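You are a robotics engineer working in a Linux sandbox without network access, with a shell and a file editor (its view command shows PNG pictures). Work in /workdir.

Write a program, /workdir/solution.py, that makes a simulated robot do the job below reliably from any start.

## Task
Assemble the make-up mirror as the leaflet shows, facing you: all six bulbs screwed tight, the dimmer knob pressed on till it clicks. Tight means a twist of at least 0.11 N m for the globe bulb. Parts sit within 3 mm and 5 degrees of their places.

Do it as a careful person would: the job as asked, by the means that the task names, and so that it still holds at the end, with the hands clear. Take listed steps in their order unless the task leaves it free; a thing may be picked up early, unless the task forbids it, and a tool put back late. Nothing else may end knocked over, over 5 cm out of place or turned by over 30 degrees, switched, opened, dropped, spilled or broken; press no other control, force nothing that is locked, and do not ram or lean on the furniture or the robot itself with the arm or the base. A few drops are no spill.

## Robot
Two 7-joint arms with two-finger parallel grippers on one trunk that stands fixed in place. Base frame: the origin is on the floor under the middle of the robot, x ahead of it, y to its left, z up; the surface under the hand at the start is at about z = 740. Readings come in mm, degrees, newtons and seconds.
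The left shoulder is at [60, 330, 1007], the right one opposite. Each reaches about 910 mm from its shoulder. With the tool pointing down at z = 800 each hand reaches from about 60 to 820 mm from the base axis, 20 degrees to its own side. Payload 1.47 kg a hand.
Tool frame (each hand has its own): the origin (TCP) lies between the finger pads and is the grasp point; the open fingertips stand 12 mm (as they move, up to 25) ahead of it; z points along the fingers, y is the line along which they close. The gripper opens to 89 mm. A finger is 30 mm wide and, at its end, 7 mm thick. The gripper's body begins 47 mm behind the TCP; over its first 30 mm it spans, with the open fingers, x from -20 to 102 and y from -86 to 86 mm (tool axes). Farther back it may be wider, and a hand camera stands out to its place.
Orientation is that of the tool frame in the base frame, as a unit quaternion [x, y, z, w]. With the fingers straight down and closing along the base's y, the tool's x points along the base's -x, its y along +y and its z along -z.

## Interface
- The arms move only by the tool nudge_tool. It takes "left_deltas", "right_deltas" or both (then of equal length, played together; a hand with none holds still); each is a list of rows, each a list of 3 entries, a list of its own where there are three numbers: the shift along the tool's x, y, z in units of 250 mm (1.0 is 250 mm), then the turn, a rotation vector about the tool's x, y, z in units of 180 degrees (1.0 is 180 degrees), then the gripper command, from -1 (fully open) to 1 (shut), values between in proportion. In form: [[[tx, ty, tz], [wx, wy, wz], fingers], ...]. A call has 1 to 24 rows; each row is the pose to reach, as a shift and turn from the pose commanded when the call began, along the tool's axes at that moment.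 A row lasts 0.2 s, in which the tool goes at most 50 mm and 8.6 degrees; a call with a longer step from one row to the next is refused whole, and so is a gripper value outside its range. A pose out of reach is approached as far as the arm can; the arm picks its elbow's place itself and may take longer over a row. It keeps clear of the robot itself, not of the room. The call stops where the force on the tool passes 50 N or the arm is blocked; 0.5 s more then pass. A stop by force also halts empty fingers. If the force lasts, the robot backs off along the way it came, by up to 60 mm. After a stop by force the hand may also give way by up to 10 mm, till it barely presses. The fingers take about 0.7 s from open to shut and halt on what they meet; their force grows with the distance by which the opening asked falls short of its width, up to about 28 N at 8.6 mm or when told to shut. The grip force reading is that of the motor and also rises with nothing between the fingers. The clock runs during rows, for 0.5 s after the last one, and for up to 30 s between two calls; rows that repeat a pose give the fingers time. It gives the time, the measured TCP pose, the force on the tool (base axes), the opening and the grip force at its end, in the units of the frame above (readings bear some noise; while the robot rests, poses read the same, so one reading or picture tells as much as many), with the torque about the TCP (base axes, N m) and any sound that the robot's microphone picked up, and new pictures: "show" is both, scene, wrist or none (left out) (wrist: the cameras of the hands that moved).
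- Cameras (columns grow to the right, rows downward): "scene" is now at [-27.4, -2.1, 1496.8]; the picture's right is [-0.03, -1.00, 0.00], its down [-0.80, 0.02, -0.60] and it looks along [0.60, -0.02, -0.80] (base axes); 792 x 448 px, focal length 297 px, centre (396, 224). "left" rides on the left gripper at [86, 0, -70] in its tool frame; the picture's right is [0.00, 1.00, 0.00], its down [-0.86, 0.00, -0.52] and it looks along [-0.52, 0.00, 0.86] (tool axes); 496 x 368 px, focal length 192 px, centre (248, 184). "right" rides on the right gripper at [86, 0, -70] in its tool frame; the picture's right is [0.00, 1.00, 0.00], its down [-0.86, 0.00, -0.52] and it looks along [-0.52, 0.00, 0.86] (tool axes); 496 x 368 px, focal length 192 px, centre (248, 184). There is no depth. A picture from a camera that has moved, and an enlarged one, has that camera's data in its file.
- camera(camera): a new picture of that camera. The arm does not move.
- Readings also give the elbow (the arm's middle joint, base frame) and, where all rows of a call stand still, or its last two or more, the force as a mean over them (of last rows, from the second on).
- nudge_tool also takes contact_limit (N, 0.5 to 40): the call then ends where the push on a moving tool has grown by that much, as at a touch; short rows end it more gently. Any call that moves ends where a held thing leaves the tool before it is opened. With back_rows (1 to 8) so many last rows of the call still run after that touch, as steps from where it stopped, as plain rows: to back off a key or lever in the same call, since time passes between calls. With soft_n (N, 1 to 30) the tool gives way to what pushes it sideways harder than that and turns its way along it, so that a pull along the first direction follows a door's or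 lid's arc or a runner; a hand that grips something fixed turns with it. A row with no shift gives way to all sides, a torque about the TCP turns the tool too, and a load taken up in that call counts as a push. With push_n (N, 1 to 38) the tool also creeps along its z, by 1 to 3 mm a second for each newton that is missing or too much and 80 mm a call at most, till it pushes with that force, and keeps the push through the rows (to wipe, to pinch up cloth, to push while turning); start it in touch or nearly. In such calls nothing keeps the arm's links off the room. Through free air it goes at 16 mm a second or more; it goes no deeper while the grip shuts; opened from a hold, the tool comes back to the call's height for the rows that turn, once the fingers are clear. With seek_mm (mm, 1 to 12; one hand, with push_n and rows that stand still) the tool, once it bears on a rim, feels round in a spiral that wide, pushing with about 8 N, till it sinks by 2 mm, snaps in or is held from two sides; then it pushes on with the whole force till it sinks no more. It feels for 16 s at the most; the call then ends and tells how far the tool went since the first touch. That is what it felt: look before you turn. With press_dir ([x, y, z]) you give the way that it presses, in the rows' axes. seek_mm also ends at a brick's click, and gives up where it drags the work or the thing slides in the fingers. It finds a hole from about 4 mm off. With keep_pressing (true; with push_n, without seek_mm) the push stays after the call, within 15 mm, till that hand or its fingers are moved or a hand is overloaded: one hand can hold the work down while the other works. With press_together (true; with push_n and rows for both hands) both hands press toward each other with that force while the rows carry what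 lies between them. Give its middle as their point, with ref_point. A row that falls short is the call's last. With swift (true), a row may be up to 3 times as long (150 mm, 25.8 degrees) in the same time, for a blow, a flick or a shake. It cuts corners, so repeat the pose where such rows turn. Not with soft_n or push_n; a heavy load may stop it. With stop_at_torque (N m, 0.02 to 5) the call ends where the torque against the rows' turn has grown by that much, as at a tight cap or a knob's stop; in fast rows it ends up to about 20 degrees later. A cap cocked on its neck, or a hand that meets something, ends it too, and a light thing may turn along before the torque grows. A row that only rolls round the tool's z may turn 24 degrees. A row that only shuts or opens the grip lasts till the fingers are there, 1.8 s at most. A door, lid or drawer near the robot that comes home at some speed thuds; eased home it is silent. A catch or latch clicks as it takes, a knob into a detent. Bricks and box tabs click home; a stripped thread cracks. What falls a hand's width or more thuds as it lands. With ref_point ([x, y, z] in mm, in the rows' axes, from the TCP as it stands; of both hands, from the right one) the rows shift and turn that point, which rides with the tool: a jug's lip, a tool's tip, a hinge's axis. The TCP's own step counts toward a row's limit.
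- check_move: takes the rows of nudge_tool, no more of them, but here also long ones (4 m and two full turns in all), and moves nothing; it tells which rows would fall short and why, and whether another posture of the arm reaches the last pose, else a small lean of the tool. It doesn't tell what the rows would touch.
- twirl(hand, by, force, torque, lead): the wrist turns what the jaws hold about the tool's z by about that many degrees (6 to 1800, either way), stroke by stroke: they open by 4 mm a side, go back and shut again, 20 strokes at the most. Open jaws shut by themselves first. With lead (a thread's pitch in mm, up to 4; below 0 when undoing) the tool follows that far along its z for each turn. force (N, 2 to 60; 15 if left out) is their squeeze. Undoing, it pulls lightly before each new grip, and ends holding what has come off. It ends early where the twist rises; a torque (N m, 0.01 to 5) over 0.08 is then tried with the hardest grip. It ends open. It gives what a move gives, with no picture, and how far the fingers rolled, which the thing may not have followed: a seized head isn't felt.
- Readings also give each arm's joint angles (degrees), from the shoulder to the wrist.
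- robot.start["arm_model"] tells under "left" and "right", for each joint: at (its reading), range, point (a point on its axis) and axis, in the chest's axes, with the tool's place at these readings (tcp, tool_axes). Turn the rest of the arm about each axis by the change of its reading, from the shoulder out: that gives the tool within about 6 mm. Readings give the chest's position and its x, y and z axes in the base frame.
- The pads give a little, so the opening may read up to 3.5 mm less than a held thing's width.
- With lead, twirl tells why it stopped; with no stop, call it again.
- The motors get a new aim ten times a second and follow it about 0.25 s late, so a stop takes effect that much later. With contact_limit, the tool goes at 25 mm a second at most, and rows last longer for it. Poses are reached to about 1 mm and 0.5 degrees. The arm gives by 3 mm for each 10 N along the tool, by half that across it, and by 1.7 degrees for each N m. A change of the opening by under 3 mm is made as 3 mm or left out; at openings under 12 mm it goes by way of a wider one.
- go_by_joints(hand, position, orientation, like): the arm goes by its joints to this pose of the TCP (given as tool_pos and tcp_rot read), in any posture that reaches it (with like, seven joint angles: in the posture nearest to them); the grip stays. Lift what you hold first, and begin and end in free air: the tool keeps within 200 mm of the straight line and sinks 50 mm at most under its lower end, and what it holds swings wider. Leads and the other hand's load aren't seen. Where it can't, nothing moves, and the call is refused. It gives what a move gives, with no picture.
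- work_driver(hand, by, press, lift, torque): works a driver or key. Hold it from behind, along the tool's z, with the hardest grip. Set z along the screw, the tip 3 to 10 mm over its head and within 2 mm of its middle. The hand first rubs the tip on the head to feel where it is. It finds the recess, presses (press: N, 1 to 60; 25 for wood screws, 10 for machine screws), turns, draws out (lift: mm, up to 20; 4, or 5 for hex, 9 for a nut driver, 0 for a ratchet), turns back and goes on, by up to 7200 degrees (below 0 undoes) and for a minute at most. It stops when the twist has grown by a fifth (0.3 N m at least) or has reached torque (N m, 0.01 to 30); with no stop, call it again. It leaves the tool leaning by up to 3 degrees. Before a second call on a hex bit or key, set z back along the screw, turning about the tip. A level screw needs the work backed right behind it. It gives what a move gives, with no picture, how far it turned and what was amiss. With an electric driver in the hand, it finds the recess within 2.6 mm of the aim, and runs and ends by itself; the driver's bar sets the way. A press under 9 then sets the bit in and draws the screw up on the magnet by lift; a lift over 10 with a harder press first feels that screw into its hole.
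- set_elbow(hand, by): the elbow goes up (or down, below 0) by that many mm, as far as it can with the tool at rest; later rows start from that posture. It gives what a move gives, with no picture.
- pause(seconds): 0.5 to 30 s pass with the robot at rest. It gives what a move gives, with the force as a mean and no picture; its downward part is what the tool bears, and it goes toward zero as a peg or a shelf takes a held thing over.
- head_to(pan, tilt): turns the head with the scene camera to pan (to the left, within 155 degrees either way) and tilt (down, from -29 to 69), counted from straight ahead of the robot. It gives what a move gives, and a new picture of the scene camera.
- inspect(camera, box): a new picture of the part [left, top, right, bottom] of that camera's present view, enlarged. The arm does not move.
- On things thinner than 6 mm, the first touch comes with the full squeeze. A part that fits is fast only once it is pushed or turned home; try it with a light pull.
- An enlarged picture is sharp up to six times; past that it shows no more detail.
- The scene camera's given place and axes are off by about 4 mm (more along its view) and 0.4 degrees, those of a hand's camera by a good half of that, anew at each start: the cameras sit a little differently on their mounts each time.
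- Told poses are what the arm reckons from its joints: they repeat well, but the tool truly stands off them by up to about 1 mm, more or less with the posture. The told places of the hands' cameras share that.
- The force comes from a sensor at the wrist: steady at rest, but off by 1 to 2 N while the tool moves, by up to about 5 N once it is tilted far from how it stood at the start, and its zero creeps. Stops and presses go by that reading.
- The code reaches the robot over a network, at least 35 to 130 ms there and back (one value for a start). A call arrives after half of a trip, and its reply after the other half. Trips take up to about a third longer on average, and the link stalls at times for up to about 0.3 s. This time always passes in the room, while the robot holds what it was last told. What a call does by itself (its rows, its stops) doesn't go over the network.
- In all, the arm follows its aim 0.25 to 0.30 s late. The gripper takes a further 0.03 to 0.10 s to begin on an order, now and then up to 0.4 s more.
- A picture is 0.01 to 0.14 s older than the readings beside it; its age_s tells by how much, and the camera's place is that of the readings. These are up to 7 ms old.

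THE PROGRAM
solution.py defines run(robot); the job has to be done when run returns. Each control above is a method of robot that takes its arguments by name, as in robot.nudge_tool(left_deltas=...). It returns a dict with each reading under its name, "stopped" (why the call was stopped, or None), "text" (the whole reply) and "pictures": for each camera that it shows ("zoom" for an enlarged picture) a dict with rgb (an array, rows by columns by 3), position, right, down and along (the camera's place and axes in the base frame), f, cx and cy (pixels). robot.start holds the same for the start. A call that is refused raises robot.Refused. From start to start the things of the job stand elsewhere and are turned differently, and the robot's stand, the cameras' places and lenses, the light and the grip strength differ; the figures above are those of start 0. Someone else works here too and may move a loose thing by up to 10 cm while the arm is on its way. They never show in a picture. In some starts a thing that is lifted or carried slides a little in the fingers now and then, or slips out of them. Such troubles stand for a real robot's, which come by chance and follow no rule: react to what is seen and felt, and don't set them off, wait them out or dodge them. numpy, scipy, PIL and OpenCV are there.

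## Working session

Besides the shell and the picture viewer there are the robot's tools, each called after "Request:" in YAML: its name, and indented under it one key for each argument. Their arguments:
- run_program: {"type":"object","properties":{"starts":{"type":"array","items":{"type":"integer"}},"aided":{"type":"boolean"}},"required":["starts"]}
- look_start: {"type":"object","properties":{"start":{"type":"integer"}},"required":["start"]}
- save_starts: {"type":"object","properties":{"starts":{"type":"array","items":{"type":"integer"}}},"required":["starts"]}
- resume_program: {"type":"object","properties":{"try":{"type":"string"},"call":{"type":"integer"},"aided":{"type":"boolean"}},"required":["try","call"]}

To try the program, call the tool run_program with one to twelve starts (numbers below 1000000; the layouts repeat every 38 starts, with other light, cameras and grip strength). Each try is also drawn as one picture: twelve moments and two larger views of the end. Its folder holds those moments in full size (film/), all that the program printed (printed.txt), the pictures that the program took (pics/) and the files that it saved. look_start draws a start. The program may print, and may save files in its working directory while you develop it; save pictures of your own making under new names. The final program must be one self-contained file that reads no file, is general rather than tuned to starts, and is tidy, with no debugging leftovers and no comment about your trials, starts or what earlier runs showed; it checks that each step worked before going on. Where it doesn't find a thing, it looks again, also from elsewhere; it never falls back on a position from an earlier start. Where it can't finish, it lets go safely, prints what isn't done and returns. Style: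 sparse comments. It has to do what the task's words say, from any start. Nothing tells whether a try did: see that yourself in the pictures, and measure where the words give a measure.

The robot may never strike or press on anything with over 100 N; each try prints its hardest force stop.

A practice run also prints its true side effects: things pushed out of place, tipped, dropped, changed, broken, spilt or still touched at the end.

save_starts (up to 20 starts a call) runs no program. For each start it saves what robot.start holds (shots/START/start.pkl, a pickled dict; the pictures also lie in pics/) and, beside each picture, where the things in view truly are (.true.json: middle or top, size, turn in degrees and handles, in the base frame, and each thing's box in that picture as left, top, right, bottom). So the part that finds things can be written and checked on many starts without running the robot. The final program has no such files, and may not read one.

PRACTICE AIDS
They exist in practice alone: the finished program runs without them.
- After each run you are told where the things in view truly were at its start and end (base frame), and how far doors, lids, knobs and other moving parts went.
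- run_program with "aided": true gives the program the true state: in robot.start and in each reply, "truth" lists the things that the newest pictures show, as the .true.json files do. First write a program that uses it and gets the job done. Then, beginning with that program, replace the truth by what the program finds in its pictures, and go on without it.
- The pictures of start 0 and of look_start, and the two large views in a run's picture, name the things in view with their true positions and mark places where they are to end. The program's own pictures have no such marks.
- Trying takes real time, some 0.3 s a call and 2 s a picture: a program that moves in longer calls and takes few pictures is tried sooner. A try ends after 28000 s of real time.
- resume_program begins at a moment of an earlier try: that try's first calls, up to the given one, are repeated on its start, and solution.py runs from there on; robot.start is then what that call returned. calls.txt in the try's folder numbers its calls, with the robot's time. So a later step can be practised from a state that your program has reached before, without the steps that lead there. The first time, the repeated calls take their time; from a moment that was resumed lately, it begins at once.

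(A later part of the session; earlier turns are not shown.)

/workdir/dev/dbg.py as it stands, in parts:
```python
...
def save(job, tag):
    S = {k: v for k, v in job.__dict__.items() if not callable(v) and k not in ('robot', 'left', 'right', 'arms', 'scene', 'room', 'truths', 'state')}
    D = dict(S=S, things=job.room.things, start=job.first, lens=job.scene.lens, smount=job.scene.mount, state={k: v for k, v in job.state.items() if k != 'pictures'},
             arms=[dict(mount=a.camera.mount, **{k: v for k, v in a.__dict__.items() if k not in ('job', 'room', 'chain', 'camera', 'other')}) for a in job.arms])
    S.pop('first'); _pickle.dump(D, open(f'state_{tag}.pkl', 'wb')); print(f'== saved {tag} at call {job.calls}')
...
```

Request:
run_program:
  starts: [684,687,689,690,692,694,695,699,703,708,713,719]
  aided: false

```text
start 684: the program ran to its end; ended at 1126 s after 742 calls; force stops 0; side effects: none; picture: runs/061_start684/film.png
truly, at the start (base frame, mm): mirror foot middle [672.0, 16.0, 767.0], turned -113.0 degrees; mirror frame middle [435.0, 36.0, 789.0], turned -2.0 degrees; ring dish middle [582.0, 330.0, 761.0], turned -88.0 degrees; dimmer knob middle [565.0, -215.0, 757.0], turned -179.0 degrees; globe bulb middle [352.0, 247.0, 756.0], turned 23.0 degrees; globe bulb middle [514.0, 334.0, 764.0], turned -65.0 degrees; globe bulb middle [576.0, 246.0, 766.0], turned 118.0 degrees; globe bulb middle [625.0, -181.0, 764.0], turned 157.0 degrees; globe bulb middle [554.0, -101.0, 756.0], turned 68.0 degrees; globe bulb middle [387.0, -377.0, 756.0], turned 124.0 degrees; frame rest middle [434.0, 32.0, 756.0], turned -92.0 degrees; black bulb board middle [555.0, -235.0, 750.0], turned -90.0 degrees; grey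 bulb board middle [554.0, 299.0, 750.0], turned -88.0 degrees; bulb mirror leaflet middle [815.0, 421.0, 873.0], turned -92.0 degrees
truly, at the end (base frame, mm): mirror foot middle [605.0, 17.0, 767.0], turned -90.0 degrees; mirror frame middle [627.0, 16.0, 913.0], turned -90.0 degrees; ring dish middle [587.0, 77.0, 773.0], turned -158.0 degrees; dimmer knob middle [583.0, -49.0, 770.0], turned -90.0 degrees; globe bulb middle [593.0, 90.0, 854.0], turned -90.0 degrees; globe bulb middle [593.0, 90.0, 1034.0], turned -90.0 degrees; globe bulb middle [593.0, 90.0, 944.0], turned -90.0 degrees; globe bulb middle [593.0, -58.0, 1034.0], turned -90.0 degrees; globe bulb middle [593.0, -58.0, 854.0], turned 90.0 degrees; globe bulb middle [593.0, -58.0, 944.0], turned 90.0 degrees; grey bulb board middle [554.0, 299.0, 750.0], turned -88.0 degrees; black bulb board middle [553.0, -235.0, 750.0], turned -90.0 degrees
The mirror is assembled and all six bulbs are tight.

start 687: the program ran to its end; ended at 1148 s after 730 calls; force stops 0; side effects: none; picture: runs/061_start687/film.png
truly, at the start (base frame, mm): mirror foot middle [629.0, -211.0, 767.0], turned -16.0 degrees; mirror frame middle [385.0, -102.0, 789.0], turned -2.0 degrees; ring dish middle [535.0, 185.0, 761.0], turned -90.0 degrees; dimmer knob middle [574.0, -406.0, 757.0], turned 44.0 degrees; globe bulb middle [430.0, 125.0, 778.0], turned -90.0 degrees; globe bulb middle [446.0, 207.0, 764.0], turned 32.0 degrees; globe bulb middle [499.0, 30.0, 756.0], turned -8.0 degrees; globe bulb middle [420.0, -338.0, 764.0], turned -51.0 degrees; globe bulb middle [542.0, -319.0, 768.0], turned 87.0 degrees; globe bulb middle [337.0, -334.0, 756.0], turned 49.0 degrees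; grey bulb board middle [505.0, 155.0, 750.0], turned -90.0 degrees; frame rest middle [385.0, -106.0, 756.0], turned -92.0 degrees; black bulb board middle [506.0, -386.0, 750.0], turned -84.0 degrees; bulb mirror leaflet middle [828.0, 185.0, 873.0], turned -75.0 degrees
truly, at the end (base frame, mm): mirror foot middle [558.0, -151.0, 767.0], turned -90.0 degrees; mirror frame middle [579.0, -151.0, 913.0], turned -90.0 degrees; ring dish middle [540.0, -92.0, 773.0], turned -39.0 degrees; dimmer knob middle [536.0, -217.0, 770.0], turned -88.0 degrees; globe bulb middle [545.0, -77.0, 944.0], turned -90.0 degrees; globe bulb middle [545.0, -77.0, 1034.0], turned 90.0 degrees; globe bulb middle [545.0, -77.0, 854.0], turned -90.0 degrees; globe bulb middle [546.0, -225.0, 854.0], turned 90.0 degrees; globe bulb middle [545.0, -225.0, 1034.0], turned 90.0 degrees; globe bulb middle [546.0, -225.0, 944.0], turned 90.0 degrees; black bulb board middle [506.0, -386.0, 750.0], turned -84.0 degrees; frame rest middle [382.0, -108.0, 756.0], turned -91.0 degrees
The mirror is assembled and all six bulbs are tight.

start 689: the program ran to its end; ended at 1039 s after 702 calls; force stops 0; side effects: none; picture: runs/061_start689/film.png
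truly, at the start (base frame, mm): mirror foot middle [654.0, 23.0, 767.0], turned -7.0 degrees; mirror frame middle [406.0, 29.0, 789.0], turned 8.0 degrees; ring dish middle [535.0, 335.0, 761.0], turned -90.0 degrees; dimmer knob middle [527.0, -222.0, 757.0], turned -96.0 degrees; globe bulb middle [403.0, 335.0, 764.0], turned -156.0 degrees; globe bulb middle [311.0, 297.0, 756.0], turned 18.0 degrees; globe bulb middle [547.0, 244.0, 765.0], turned -11.0 degrees; globe bulb middle [427.0, -308.0, 764.0], turned -114.0 degrees; globe bulb middle [576.0, -306.0, 764.0], turned -170.0 degrees; globe bulb middle [587.0, -162.0, 764.0], turned 74.0 degrees; frame rest middle [406.0, 25.0, 756.0], turned -82.0 degrees; black bulb board middle [505.0, -235.0, 750.0], turned -90.0 degrees; grey bulb board middle [505.0, 305.0, 750.0], turned -90.0 degrees
truly, at the end (base frame, mm): mirror foot middle [582.0, 51.0, 767.0], turned -90.0 degrees; mirror frame middle [603.0, 51.0, 913.0], turned -90.0 degrees; ring dish middle [564.0, 110.0, 773.0], turned -140.0 degrees; dimmer knob middle [560.0, -15.0, 770.0], turned -91.0 degrees; globe bulb middle [569.0, 125.0, 944.0], turned -90.0 degrees; globe bulb middle [569.0, 125.0, 1034.0], turned -90.0 degrees; globe bulb middle [569.0, 125.0, 854.0], turned 90.0 degrees; globe bulb middle [569.0, -23.0, 854.0], turned -90.0 degrees; globe bulb middle [569.0, -23.0, 944.0], turned -90.0 degrees; globe bulb middle [569.0, -23.0, 1034.0], turned 90.0 degrees; grey bulb board middle [504.0, 305.0, 750.0], turned -90.0 degrees; black bulb board middle [505.0, -234.0, 750.0], turned -89.0 degrees
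The mirror is assembled and all six bulbs are tight.

start 690: the program ran to its end; ended at 1088 s after 722 calls; force stops 0; side effects: none; picture: runs/061_start690/film.png
truly, at the start (base frame, mm): mirror foot middle [575.0, 88.0, 767.0], turned 145.0 degrees; mirror frame middle [339.0, 95.0, 789.0], turned -3.0 degrees; ring dish middle [382.0, 394.0, 761.0], turned 175.0 degrees; dimmer knob middle [439.0, -187.0, 757.0], turned 27.0 degrees; globe bulb middle [531.0, 313.0, 768.0], turned 58.0 degrees; globe bulb middle [414.0, 299.0, 764.0], turned -169.0 degrees; globe bulb middle [513.0, 360.0, 764.0], turned -76.0 degrees; globe bulb middle [510.0, -264.0, 764.0], turned -56.0 degrees; globe bulb middle [418.0, -221.0, 764.0], turned 60.0 degrees; globe bulb middle [524.0, -183.0, 764.0], turned -5.0 degrees; black bulb board middle [445.0, -188.0, 750.0], turned -93.0 degrees; grey bulb board middle [455.0, 355.0, 750.0], turned -90.0 degrees; frame rest middle [338.0, 91.0, 756.0], turned -93.0 degrees; bulb mirror leaflet middle [710.0, 449.0, 873.0], turned -88.0 degrees
truly, at the end (base frame, mm): mirror foot middle [505.0, 18.0, 767.0], turned -90.0 degrees; mirror frame middle [527.0, 19.0, 913.0], turned -90.0 degrees; ring dish middle [487.0, 78.0, 773.0], turned -154.0 degrees; dimmer knob middle [483.0, -48.0, 770.0], turned -90.0 degrees; globe bulb middle [493.0, 93.0, 854.0], turned -90.0 degrees; globe bulb middle [493.0, 93.0, 1034.0], turned 90.0 degrees; globe bulb middle [493.0, 93.0, 944.0], turned 89.0 degrees; globe bulb middle [493.0, -55.0, 1034.0], turned -90.0 degrees; globe bulb middle [493.0, -55.0, 854.0], turned 90.0 degrees; globe bulb middle [493.0, -55.0, 944.0], turned 90.0 degrees; grey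 bulb board middle [454.0, 356.0, 750.0], turned -90.0 degrees; black bulb board middle [445.0, -189.0, 750.0], turned -94.0 degrees; pyjama shorts middle [606.0, -416.0, 774.0], its own corners (two of the hem, then the upper outer ends) [[616.0, -371.0, 741.0], [487.0, -380.0, 741.0], [488.0, -484.0, 745.0], [636.0, -510.0, 742.0]], the middle of its top edge [530.0, -437.0, 741.0], 18% lying open; frame rest middle [338.0, 91.0, 756.0], turned -93.0 degrees
The mirror is assembled and all six bulbs are tight.

start 692: the program ran to its end; ended at 1062 s after 709 calls; force stops 0; side effects: none; picture: runs/061_start692/film.png
truly, at the start (base frame, mm): mirror foot middle [610.0, 44.0, 767.0], turned -113.0 degrees; mirror frame middle [354.0, 75.0, 789.0], turned 1.0 degrees; ring dish middle [457.0, 414.0, 761.0], turned -154.0 degrees; dimmer knob middle [570.0, -258.0, 757.0], turned -102.0 degrees; globe bulb middle [411.0, 341.0, 778.0], turned -97.0 degrees; globe bulb middle [631.0, 281.0, 756.0], turned -137.0 degrees; globe bulb middle [525.0, 284.0, 764.0], turned -14.0 degrees; globe bulb middle [423.0, -177.0, 767.0], turned -71.0 degrees; globe bulb middle [507.0, -210.0, 764.0], turned -108.0 degrees; globe bulb middle [464.0, -305.0, 756.0], turned -102.0 degrees; black bulb board middle [505.0, -193.0, 750.0], turned -97.0 degrees; frame rest middle [354.0, 71.0, 756.0], turned -89.0 degrees; grey bulb board middle [490.0, 361.0, 750.0], turned -97.0 degrees
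truly, at the end (base frame, mm): mirror foot middle [523.0, 58.0, 767.0], turned -90.0 degrees; mirror frame middle [544.0, 58.0, 913.0], turned -90.0 degrees; ring dish middle [505.0, 118.0, 773.0], turned 176.0 degrees; dimmer knob middle [500.0, -8.0, 770.0], turned -90.0 degrees; globe bulb middle [511.0, 132.0, 854.0], turned 90.0 degrees; globe bulb middle [511.0, 132.0, 1034.0], turned -90.0 degrees; globe bulb middle [511.0, 132.0, 944.0], turned -90.0 degrees; globe bulb middle [510.0, -16.0, 854.0], turned -90.0 degrees; globe bulb middle [510.0, -16.0, 1034.0], turned -90.0 degrees; globe bulb middle [510.0, -16.0, 944.0], turned 90.0 degrees; grey bulb board middle [490.0, 361.0, 750.0], turned -97.0 degrees; black bulb board middle [505.0, -194.0, 750.0], turned -97.0 degrees
The mirror is assembled and all six bulbs are tight.

start 694: the program ran to its end; ended at 1077 s after 693 calls; force stops 0; side effects: none; picture: runs/061_start694/film.png
truly, at the start (base frame, mm): mirror foot middle [579.0, 28.0, 767.0], turned -156.0 degrees; mirror frame middle [322.0, 39.0, 789.0], turned 4.0 degrees; ring dish middle [384.0, 381.0, 761.0], turned -113.0 degrees; dimmer knob middle [484.0, -201.0, 757.0], turned -152.0 degrees; globe bulb middle [472.0, 372.0, 764.0], turned 107.0 degrees; globe bulb middle [467.0, 282.0, 768.0], turned 42.0 degrees; globe bulb middle [560.0, 349.0, 764.0], turned 37.0 degrees; globe bulb middle [400.0, -220.0, 765.0], turned 11.0 degrees; globe bulb middle [476.0, -274.0, 764.0], turned 9.0 degrees; globe bulb middle [411.0, -318.0, 764.0], turned -20.0 degrees; grey bulb board middle [455.0, 332.0, 750.0], turned -94.0 degrees; bulb mirror leaflet middle [729.0, 370.0, 873.0], turned -92.0 degrees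; frame rest middle [322.0, 35.0, 756.0], turned -86.0 degrees; black bulb board middle [441.0, -267.0, 750.0], turned -78.0 degrees
truly, at the end (base frame, mm): mirror foot middle [492.0, 20.0, 767.0], turned -91.0 degrees; mirror frame middle [514.0, 19.0, 913.0], turned -91.0 degrees; ring dish middle [475.0, 81.0, 773.0], turned -104.0 degrees; dimmer knob middle [470.0, -46.0, 770.0], turned -91.0 degrees; globe bulb middle [481.0, 93.0, 944.0], turned -91.0 degrees; globe bulb middle [481.0, 93.0, 854.0], turned 89.0 degrees; globe bulb middle [481.0, 93.0, 1034.0], turned 89.0 degrees; globe bulb middle [479.0, -55.0, 854.0], turned -91.0 degrees; globe bulb middle [479.0, -55.0, 1034.0], turned -92.0 degrees; globe bulb middle [479.0, -55.0, 944.0], turned 89.0 degrees; grey bulb board middle [457.0, 331.0, 750.0], turned -94.0 degrees; black bulb board middle [440.0, -266.0, 750.0], turned -77.0 degrees; pyjama shorts middle [606.0, -467.0, 774.0], its own corners (two of the hem, then the upper outer ends) [[616.0, -421.0, 741.0], [487.0, -430.0, 741.0], [488.0, -534.0, 745.0], [636.0, -560.0, 742.0]], the middle of its top edge [530.0, -487.0, 741.0], 18% lying open
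The mirror is assembled and all six bulbs are tight.

start 695: the program ran to its end; ended at 1087 s after 719 calls; force stops 0; side effects: none; picture: runs/061_start695/film.png
truly, at the start (base frame, mm): mirror foot middle [778.0, -124.0, 767.0], turned 3.0 degrees; mirror frame middle [553.0, -131.0, 789.0], turned 1.0 degrees; ring dish middle [673.0, 203.0, 761.0], turned -161.0 degrees; dimmer knob middle [663.0, -442.0, 757.0], turned 86.0 degrees; globe bulb middle [604.0, 89.0, 765.0], turned 50.0 degrees; globe bulb middle [686.0, 92.0, 767.0], turned -42.0 degrees; globe bulb middle [586.0, 181.0, 764.0], turned 45.0 degrees; globe bulb middle [751.0, -458.0, 764.0], turned 33.0 degrees; globe bulb middle [610.0, -422.0, 764.0], turned 22.0 degrees; globe bulb middle [667.0, -250.0, 756.0], turned -46.0 degrees; grey bulb board middle [629.0, 149.0, 750.0], turned -86.0 degrees; frame rest middle [553.0, -135.0, 756.0], turned -89.0 degrees; black bulb board middle [650.0, -398.0, 750.0], turned -91.0 degrees
truly, at the end (base frame, mm): mirror foot middle [724.0, -91.0, 767.0], turned -90.0 degrees; mirror frame middle [745.0, -91.0, 913.0], turned -90.0 degrees; ring dish middle [705.0, -31.0, 773.0], turned 149.0 degrees; dimmer knob middle [701.0, -157.0, 770.0], turned -91.0 degrees; globe bulb middle [712.0, -17.0, 944.0], turned -90.0 degrees; globe bulb middle [712.0, -17.0, 1034.0], turned -90.0 degrees; globe bulb middle [712.0, -17.0, 854.0], turned 90.0 degrees; globe bulb middle [711.0, -165.0, 1034.0], turned -90.0 degrees; globe bulb middle [711.0, -165.0, 944.0], turned 90.0 degrees; globe bulb middle [711.0, -165.0, 854.0], turned 90.0 degrees
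The mirror is assembled and all six bulbs are tight.

start 699: the program ran to its end; ended at 1181 s after 761 calls; force stops 0; side effects: none; picture: runs/061_start699/film.png
truly, at the start (base frame, mm): mirror foot middle [682.0, 61.0, 767.0], turned -9.0 degrees; mirror frame middle [431.0, 35.0, 789.0], turned -6.0 degrees; ring dish middle [585.0, 335.0, 761.0], turned -90.0 degrees; dimmer knob middle [497.0, -278.0, 757.0], turned 122.0 degrees; globe bulb middle [580.0, 159.0, 756.0], turned 12.0 degrees; globe bulb middle [660.0, 362.0, 767.0], turned 68.0 degrees; globe bulb middle [500.0, 334.0, 764.0], turned -73.0 degrees; globe bulb middle [512.0, -197.0, 765.0], turned -57.0 degrees; globe bulb middle [616.0, -282.0, 764.0], turned 126.0 degrees; globe bulb middle [593.0, -64.0, 756.0], turned 180.0 degrees; grey bulb board middle [555.0, 305.0, 750.0], turned -90.0 degrees; black bulb board middle [557.0, -253.0, 750.0], turned -91.0 degrees; frame rest middle [430.0, 31.0, 756.0], turned -96.0 degrees; bulb mirror leaflet middle [813.0, 398.0, 873.0], turned -87.0 degrees
truly, at the end (base frame, mm): mirror foot middle [602.0, 12.0, 767.0], turned -90.0 degrees; mirror frame middle [624.0, 12.0, 913.0], turned -90.0 degrees; ring dish middle [584.0, 71.0, 773.0], turned -120.0 degrees; dimmer knob middle [580.0, -54.0, 770.0], turned -89.0 degrees; globe bulb middle [590.0, 86.0, 854.0], turned -90.0 degrees; globe bulb middle [590.0, 86.0, 1034.0], turned 90.0 degrees; globe bulb middle [590.0, 86.0, 944.0], turned -90.0 degrees; globe bulb middle [590.0, -62.0, 854.0], turned -90.0 degrees; globe bulb middle [589.0, -62.0, 1034.0], turned -90.0 degrees; globe bulb middle [589.0, -62.0, 944.0], turned 90.0 degrees; grey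 bulb board middle [554.0, 305.0, 750.0], turned -90.0 degrees; black bulb board middle [556.0, -254.0, 750.0], turned -91.0 degrees
The mirror is assembled and all six bulbs are tight.

start 703: the program ran to its end; ended at 1109 s after 758 calls; force stops 0; side effects: none; picture: runs/061_start703/film.png
truly, at the start (base frame, mm): mirror foot middle [577.0, 117.0, 767.0], turned -90.0 degrees; mirror frame middle [370.0, 42.0, 789.0], turned 1.0 degrees; ring dish middle [493.0, 367.0, 761.0], turned -151.0 degrees; dimmer knob middle [590.0, -182.0, 757.0], turned 82.0 degrees; globe bulb middle [369.0, 315.0, 760.0], turned 138.0 degrees; globe bulb middle [640.0, 261.0, 759.0], turned -20.0 degrees; globe bulb middle [556.0, 313.0, 764.0], turned 180.0 degrees; globe bulb middle [425.0, -178.0, 765.0], turned -166.0 degrees; globe bulb middle [521.0, -176.0, 767.0], turned -75.0 degrees; globe bulb middle [436.0, -260.0, 764.0], turned 97.0 degrees; grey bulb board middle [491.0, 325.0, 750.0], turned -96.0 degrees; frame rest middle [371.0, 38.0, 756.0], turned -89.0 degrees; black bulb board middle [507.0, -231.0, 750.0], turned -83.0 degrees; bulb mirror leaflet middle [821.0, 313.0, 873.0], turned -93.0 degrees
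truly, at the end (base frame, mm): mirror foot middle [540.0, 13.0, 767.0], turned -90.0 degrees; mirror frame middle [561.0, 14.0, 913.0], turned -90.0 degrees; ring dish middle [522.0, 73.0, 773.0], turned 139.0 degrees; dimmer knob middle [518.0, -53.0, 770.0], turned -89.0 degrees; globe bulb middle [527.0, 87.0, 1034.0], turned -90.0 degrees; globe bulb middle [527.0, 87.0, 944.0], turned 90.0 degrees; globe bulb middle [527.0, 87.0, 854.0], turned -90.0 degrees; globe bulb middle [528.0, -61.0, 1034.0], turned 91.0 degrees; globe bulb middle [528.0, -61.0, 944.0], turned -90.0 degrees; globe bulb middle [528.0, -61.0, 854.0], turned 90.0 degrees; grey bulb board middle [489.0, 324.0, 750.0], turned -97.0 degrees; black bulb board middle [505.0, -232.0, 750.0], turned -82.0 degrees
The mirror is assembled and all six bulbs are tight.

start 708: the program ran to its end; ended at 1116 s after 712 calls; force stops 0; side effects: none; picture: runs/061_start708/film.png
truly, at the start (base frame, mm): mirror foot middle [691.0, -84.0, 767.0], turned 89.0 degrees; mirror frame middle [453.0, -63.0, 789.0], turned 1.0 degrees; ring dish middle [630.0, 289.0, 761.0], turned -82.0 degrees; dimmer knob middle [614.0, -398.0, 757.0], turned -87.0 degrees; globe bulb middle [526.0, 241.0, 764.0], turned 15.0 degrees; globe bulb middle [544.0, 158.0, 768.0], turned -110.0 degrees; globe bulb middle [559.0, 262.0, 764.0], turned -148.0 degrees; globe bulb middle [535.0, -402.0, 764.0], turned -61.0 degrees; globe bulb middle [738.0, -362.0, 756.0], turned 14.0 degrees; globe bulb middle [652.0, -311.0, 769.0], turned 48.0 degrees; frame rest middle [453.0, -67.0, 756.0], turned -89.0 degrees; grey bulb board middle [598.0, 238.0, 750.0], turned -76.0 degrees; black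 bulb board middle [593.0, -364.0, 750.0], turned -87.0 degrees
truly, at the end (base frame, mm): mirror foot middle [622.0, -23.0, 767.0], turned -90.0 degrees; mirror frame middle [644.0, -23.0, 913.0], turned -90.0 degrees; ring dish middle [604.0, 37.0, 773.0], turned -152.0 degrees; dimmer knob middle [600.0, -89.0, 770.0], turned -91.0 degrees; globe bulb middle [610.0, 51.0, 1034.0], turned 90.0 degrees; globe bulb middle [610.0, 51.0, 854.0], turned 90.0 degrees; globe bulb middle [610.0, 51.0, 944.0], turned -90.0 degrees; globe bulb middle [610.0, -97.0, 854.0], turned -90.0 degrees; globe bulb middle [610.0, -97.0, 1034.0], turned 90.0 degrees; globe bulb middle [610.0, -97.0, 944.0], turned 90.0 degrees
The mirror is assembled and all six bulbs are tight.

start 713: the program ran to its end; ended at 1127 s after 736 calls; force stops 0; side effects: none; picture: runs/061_start713/film.png
truly, at the start (base frame, mm): mirror foot middle [675.0, -122.0, 767.0], turned 17.0 degrees; mirror frame middle [445.0, -61.0, 789.0], turned 0.0 degrees; ring dish middle [585.0, 235.0, 761.0], turned -90.0 degrees; dimmer knob middle [626.0, -297.0, 757.0], turned -112.0 degrees; globe bulb middle [484.0, 230.0, 764.0], turned -96.0 degrees; globe bulb middle [423.0, 112.0, 765.0], turned -68.0 degrees; globe bulb middle [658.0, 290.0, 761.0], turned 99.0 degrees; globe bulb middle [299.0, -395.0, 759.0], turned -168.0 degrees; globe bulb middle [507.0, -363.0, 764.0], turned -96.0 degrees; globe bulb middle [602.0, -378.0, 764.0], turned 139.0 degrees; black bulb board middle [555.0, -335.0, 750.0], turned -90.0 degrees; frame rest middle [445.0, -65.0, 756.0], turned -90.0 degrees; grey bulb board middle [555.0, 205.0, 750.0], turned -90.0 degrees; pyjama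 shorts middle [706.0, -566.0, 774.0], its own corners (two of the hem, then the upper outer ends) [[716.0, -521.0, 741.0], [587.0, -530.0, 741.0], [588.0, -634.0, 745.0], [736.0, -660.0, 742.0]], the middle of its top edge [630.0, -587.0, 741.0], 18% lying open
truly, at the end (base frame, mm): mirror foot middle [614.0, -43.0, 767.0], turned -90.0 degrees; mirror frame middle [636.0, -43.0, 913.0], turned -90.0 degrees; ring dish middle [596.0, 16.0, 773.0], turned -140.0 degrees; dimmer knob middle [592.0, -109.0, 770.0], turned -90.0 degrees; globe bulb middle [602.0, 31.0, 854.0], turned 90.0 degrees; globe bulb middle [602.0, 31.0, 1034.0], turned 90.0 degrees; globe bulb middle [602.0, 31.0, 944.0], turned 89.0 degrees; globe bulb middle [601.0, -117.0, 1034.0], turned 90.0 degrees; globe bulb middle [602.0, -117.0, 854.0], turned 90.0 degrees; globe bulb middle [602.0, -117.0, 944.0], turned 90.0 degrees; black bulb board middle [556.0, -336.0, 750.0], turned -90.0 degrees
The mirror is assembled and all six bulbs are tight.

start 719: the program ran to its end; ended at 1129 s after 742 calls; force stops 0; side effects: none; picture: runs/061_start719/film.png
truly, at the start (base frame, mm): mirror foot middle [730.0, -94.0, 767.0], turned 70.0 degrees; mirror frame middle [490.0, -51.0, 789.0], turned -4.0 degrees; ring dish middle [636.0, 240.0, 761.0], turned -97.0 degrees; dimmer knob middle [666.0, -363.0, 757.0], turned 80.0 degrees; globe bulb middle [545.0, 281.0, 764.0], turned 11.0 degrees; globe bulb middle [623.0, 157.0, 767.0], turned -96.0 degrees; globe bulb middle [803.0, 264.0, 756.0], turned -140.0 degrees; globe bulb middle [440.0, -397.0, 756.0], turned 155.0 degrees; globe bulb middle [723.0, -249.0, 756.0], turned 109.0 degrees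; globe bulb middle [617.0, -443.0, 759.0], turned -137.0 degrees; frame rest middle [490.0, -55.0, 756.0], turned -94.0 degrees; grey bulb board middle [603.0, 214.0, 750.0], turned -97.0 degrees
truly, at the end (base frame, mm): mirror foot middle [661.0, -58.0, 767.0], turned -90.0 degrees; mirror frame middle [682.0, -59.0, 913.0], turned -90.0 degrees; ring dish middle [643.0, 1.0, 773.0], turned -46.0 degrees; dimmer knob middle [639.0, -125.0, 770.0], turned -88.0 degrees; globe bulb middle [648.0, 15.0, 1034.0], turned 90.0 degrees; globe bulb middle [648.0, 15.0, 944.0], turned 90.0 degrees; globe bulb middle [648.0, 15.0, 854.0], turned -90.0 degrees; globe bulb middle [649.0, -133.0, 944.0], turned 90.0 degrees; globe bulb middle [649.0, -133.0, 854.0], turned 90.0 degrees; globe bulb middle [648.0, -133.0, 1034.0], turned -90.0 degrees
The mirror is assembled and all six bulbs are tight.
```

View /workdir/runs/061_start713/film.png

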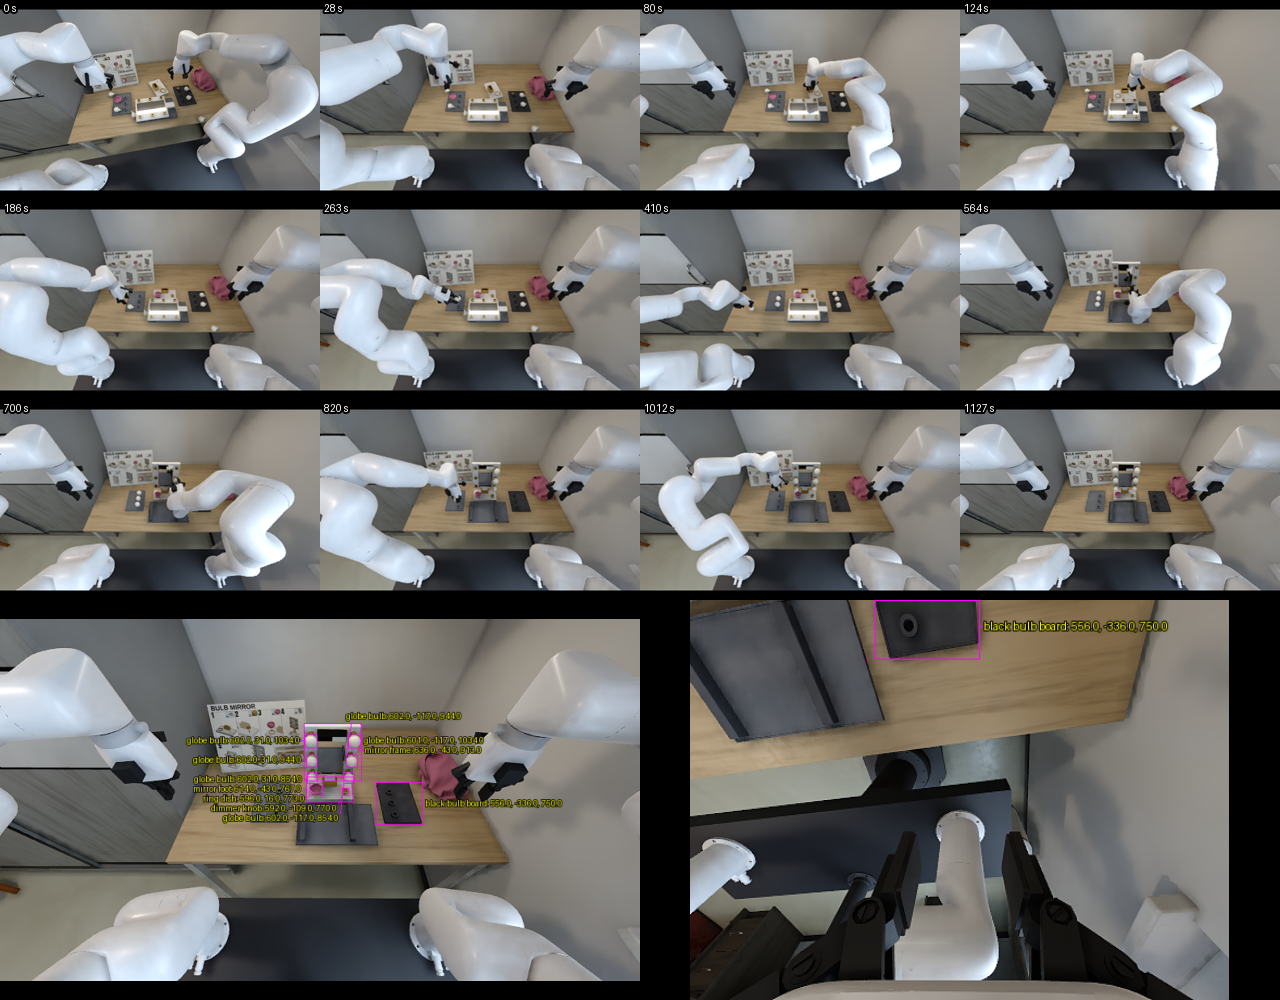

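```bash
cd /workdir; cmp solution.py dev/final_v2.py && cmp solution.py runs/061_start713/solution.py && echo identical; cat runs/061_start*/printed.txt | sort | uniq -c; python3 - <<'EOF'
import glob
from PIL import Image
R = sorted(glob.glob('runs/061_start*')); S = Image.new('RGB', (4 * 330, 3 * 270))
for i, r in enumerate(R):
    im = Image.open(sorted(glob.glob(r + '/film/*'))[-1]); w, h = im.size
    S.paste(im.crop((int(w * .33), int(h * .12), int(w * .70), int(h * .66))).resize((330, 270), Image.LANCZOS), (i % 4 * 330, i // 4 * 270))
S.save('v/ends.png')
EOF
```

```text
identical
     12 The mirror is assembled and all six bulbs are tight.
```

View /workdir/v/ends.png

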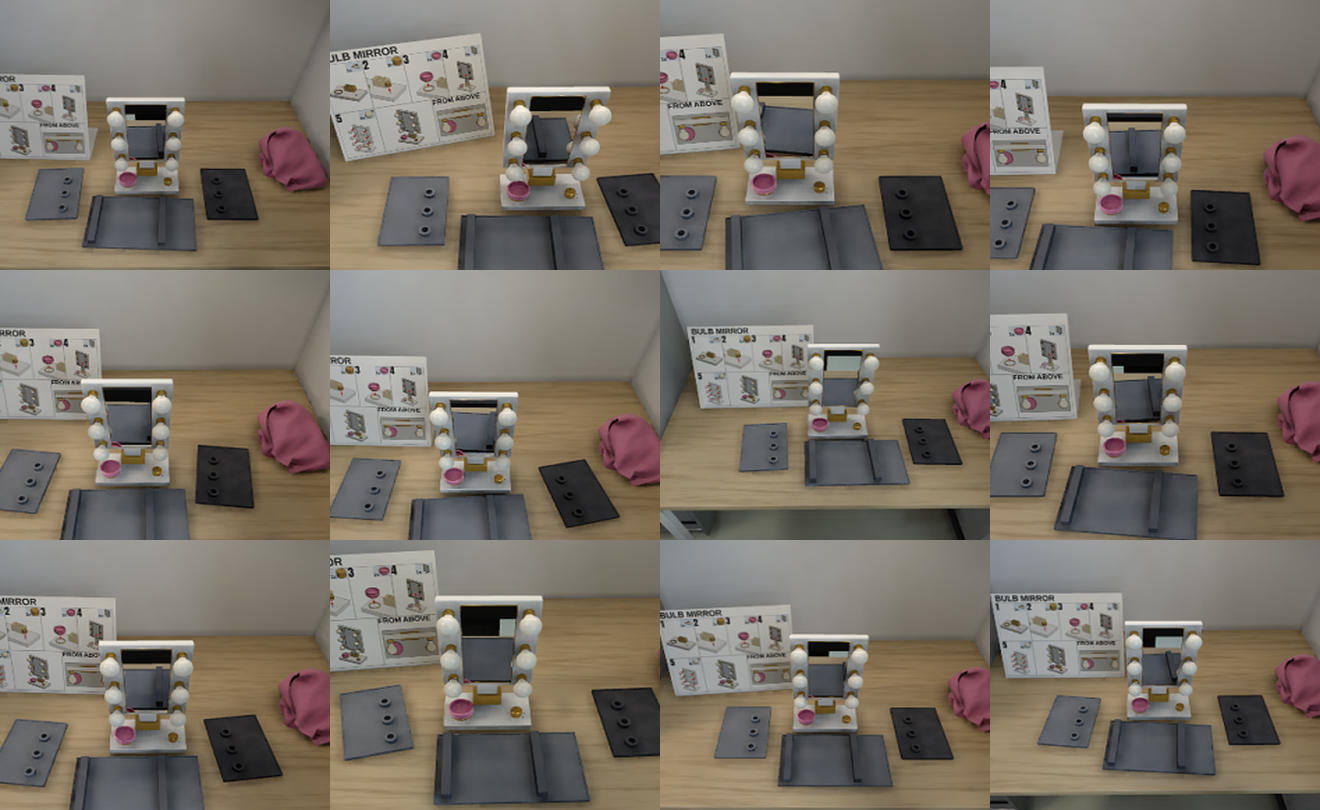

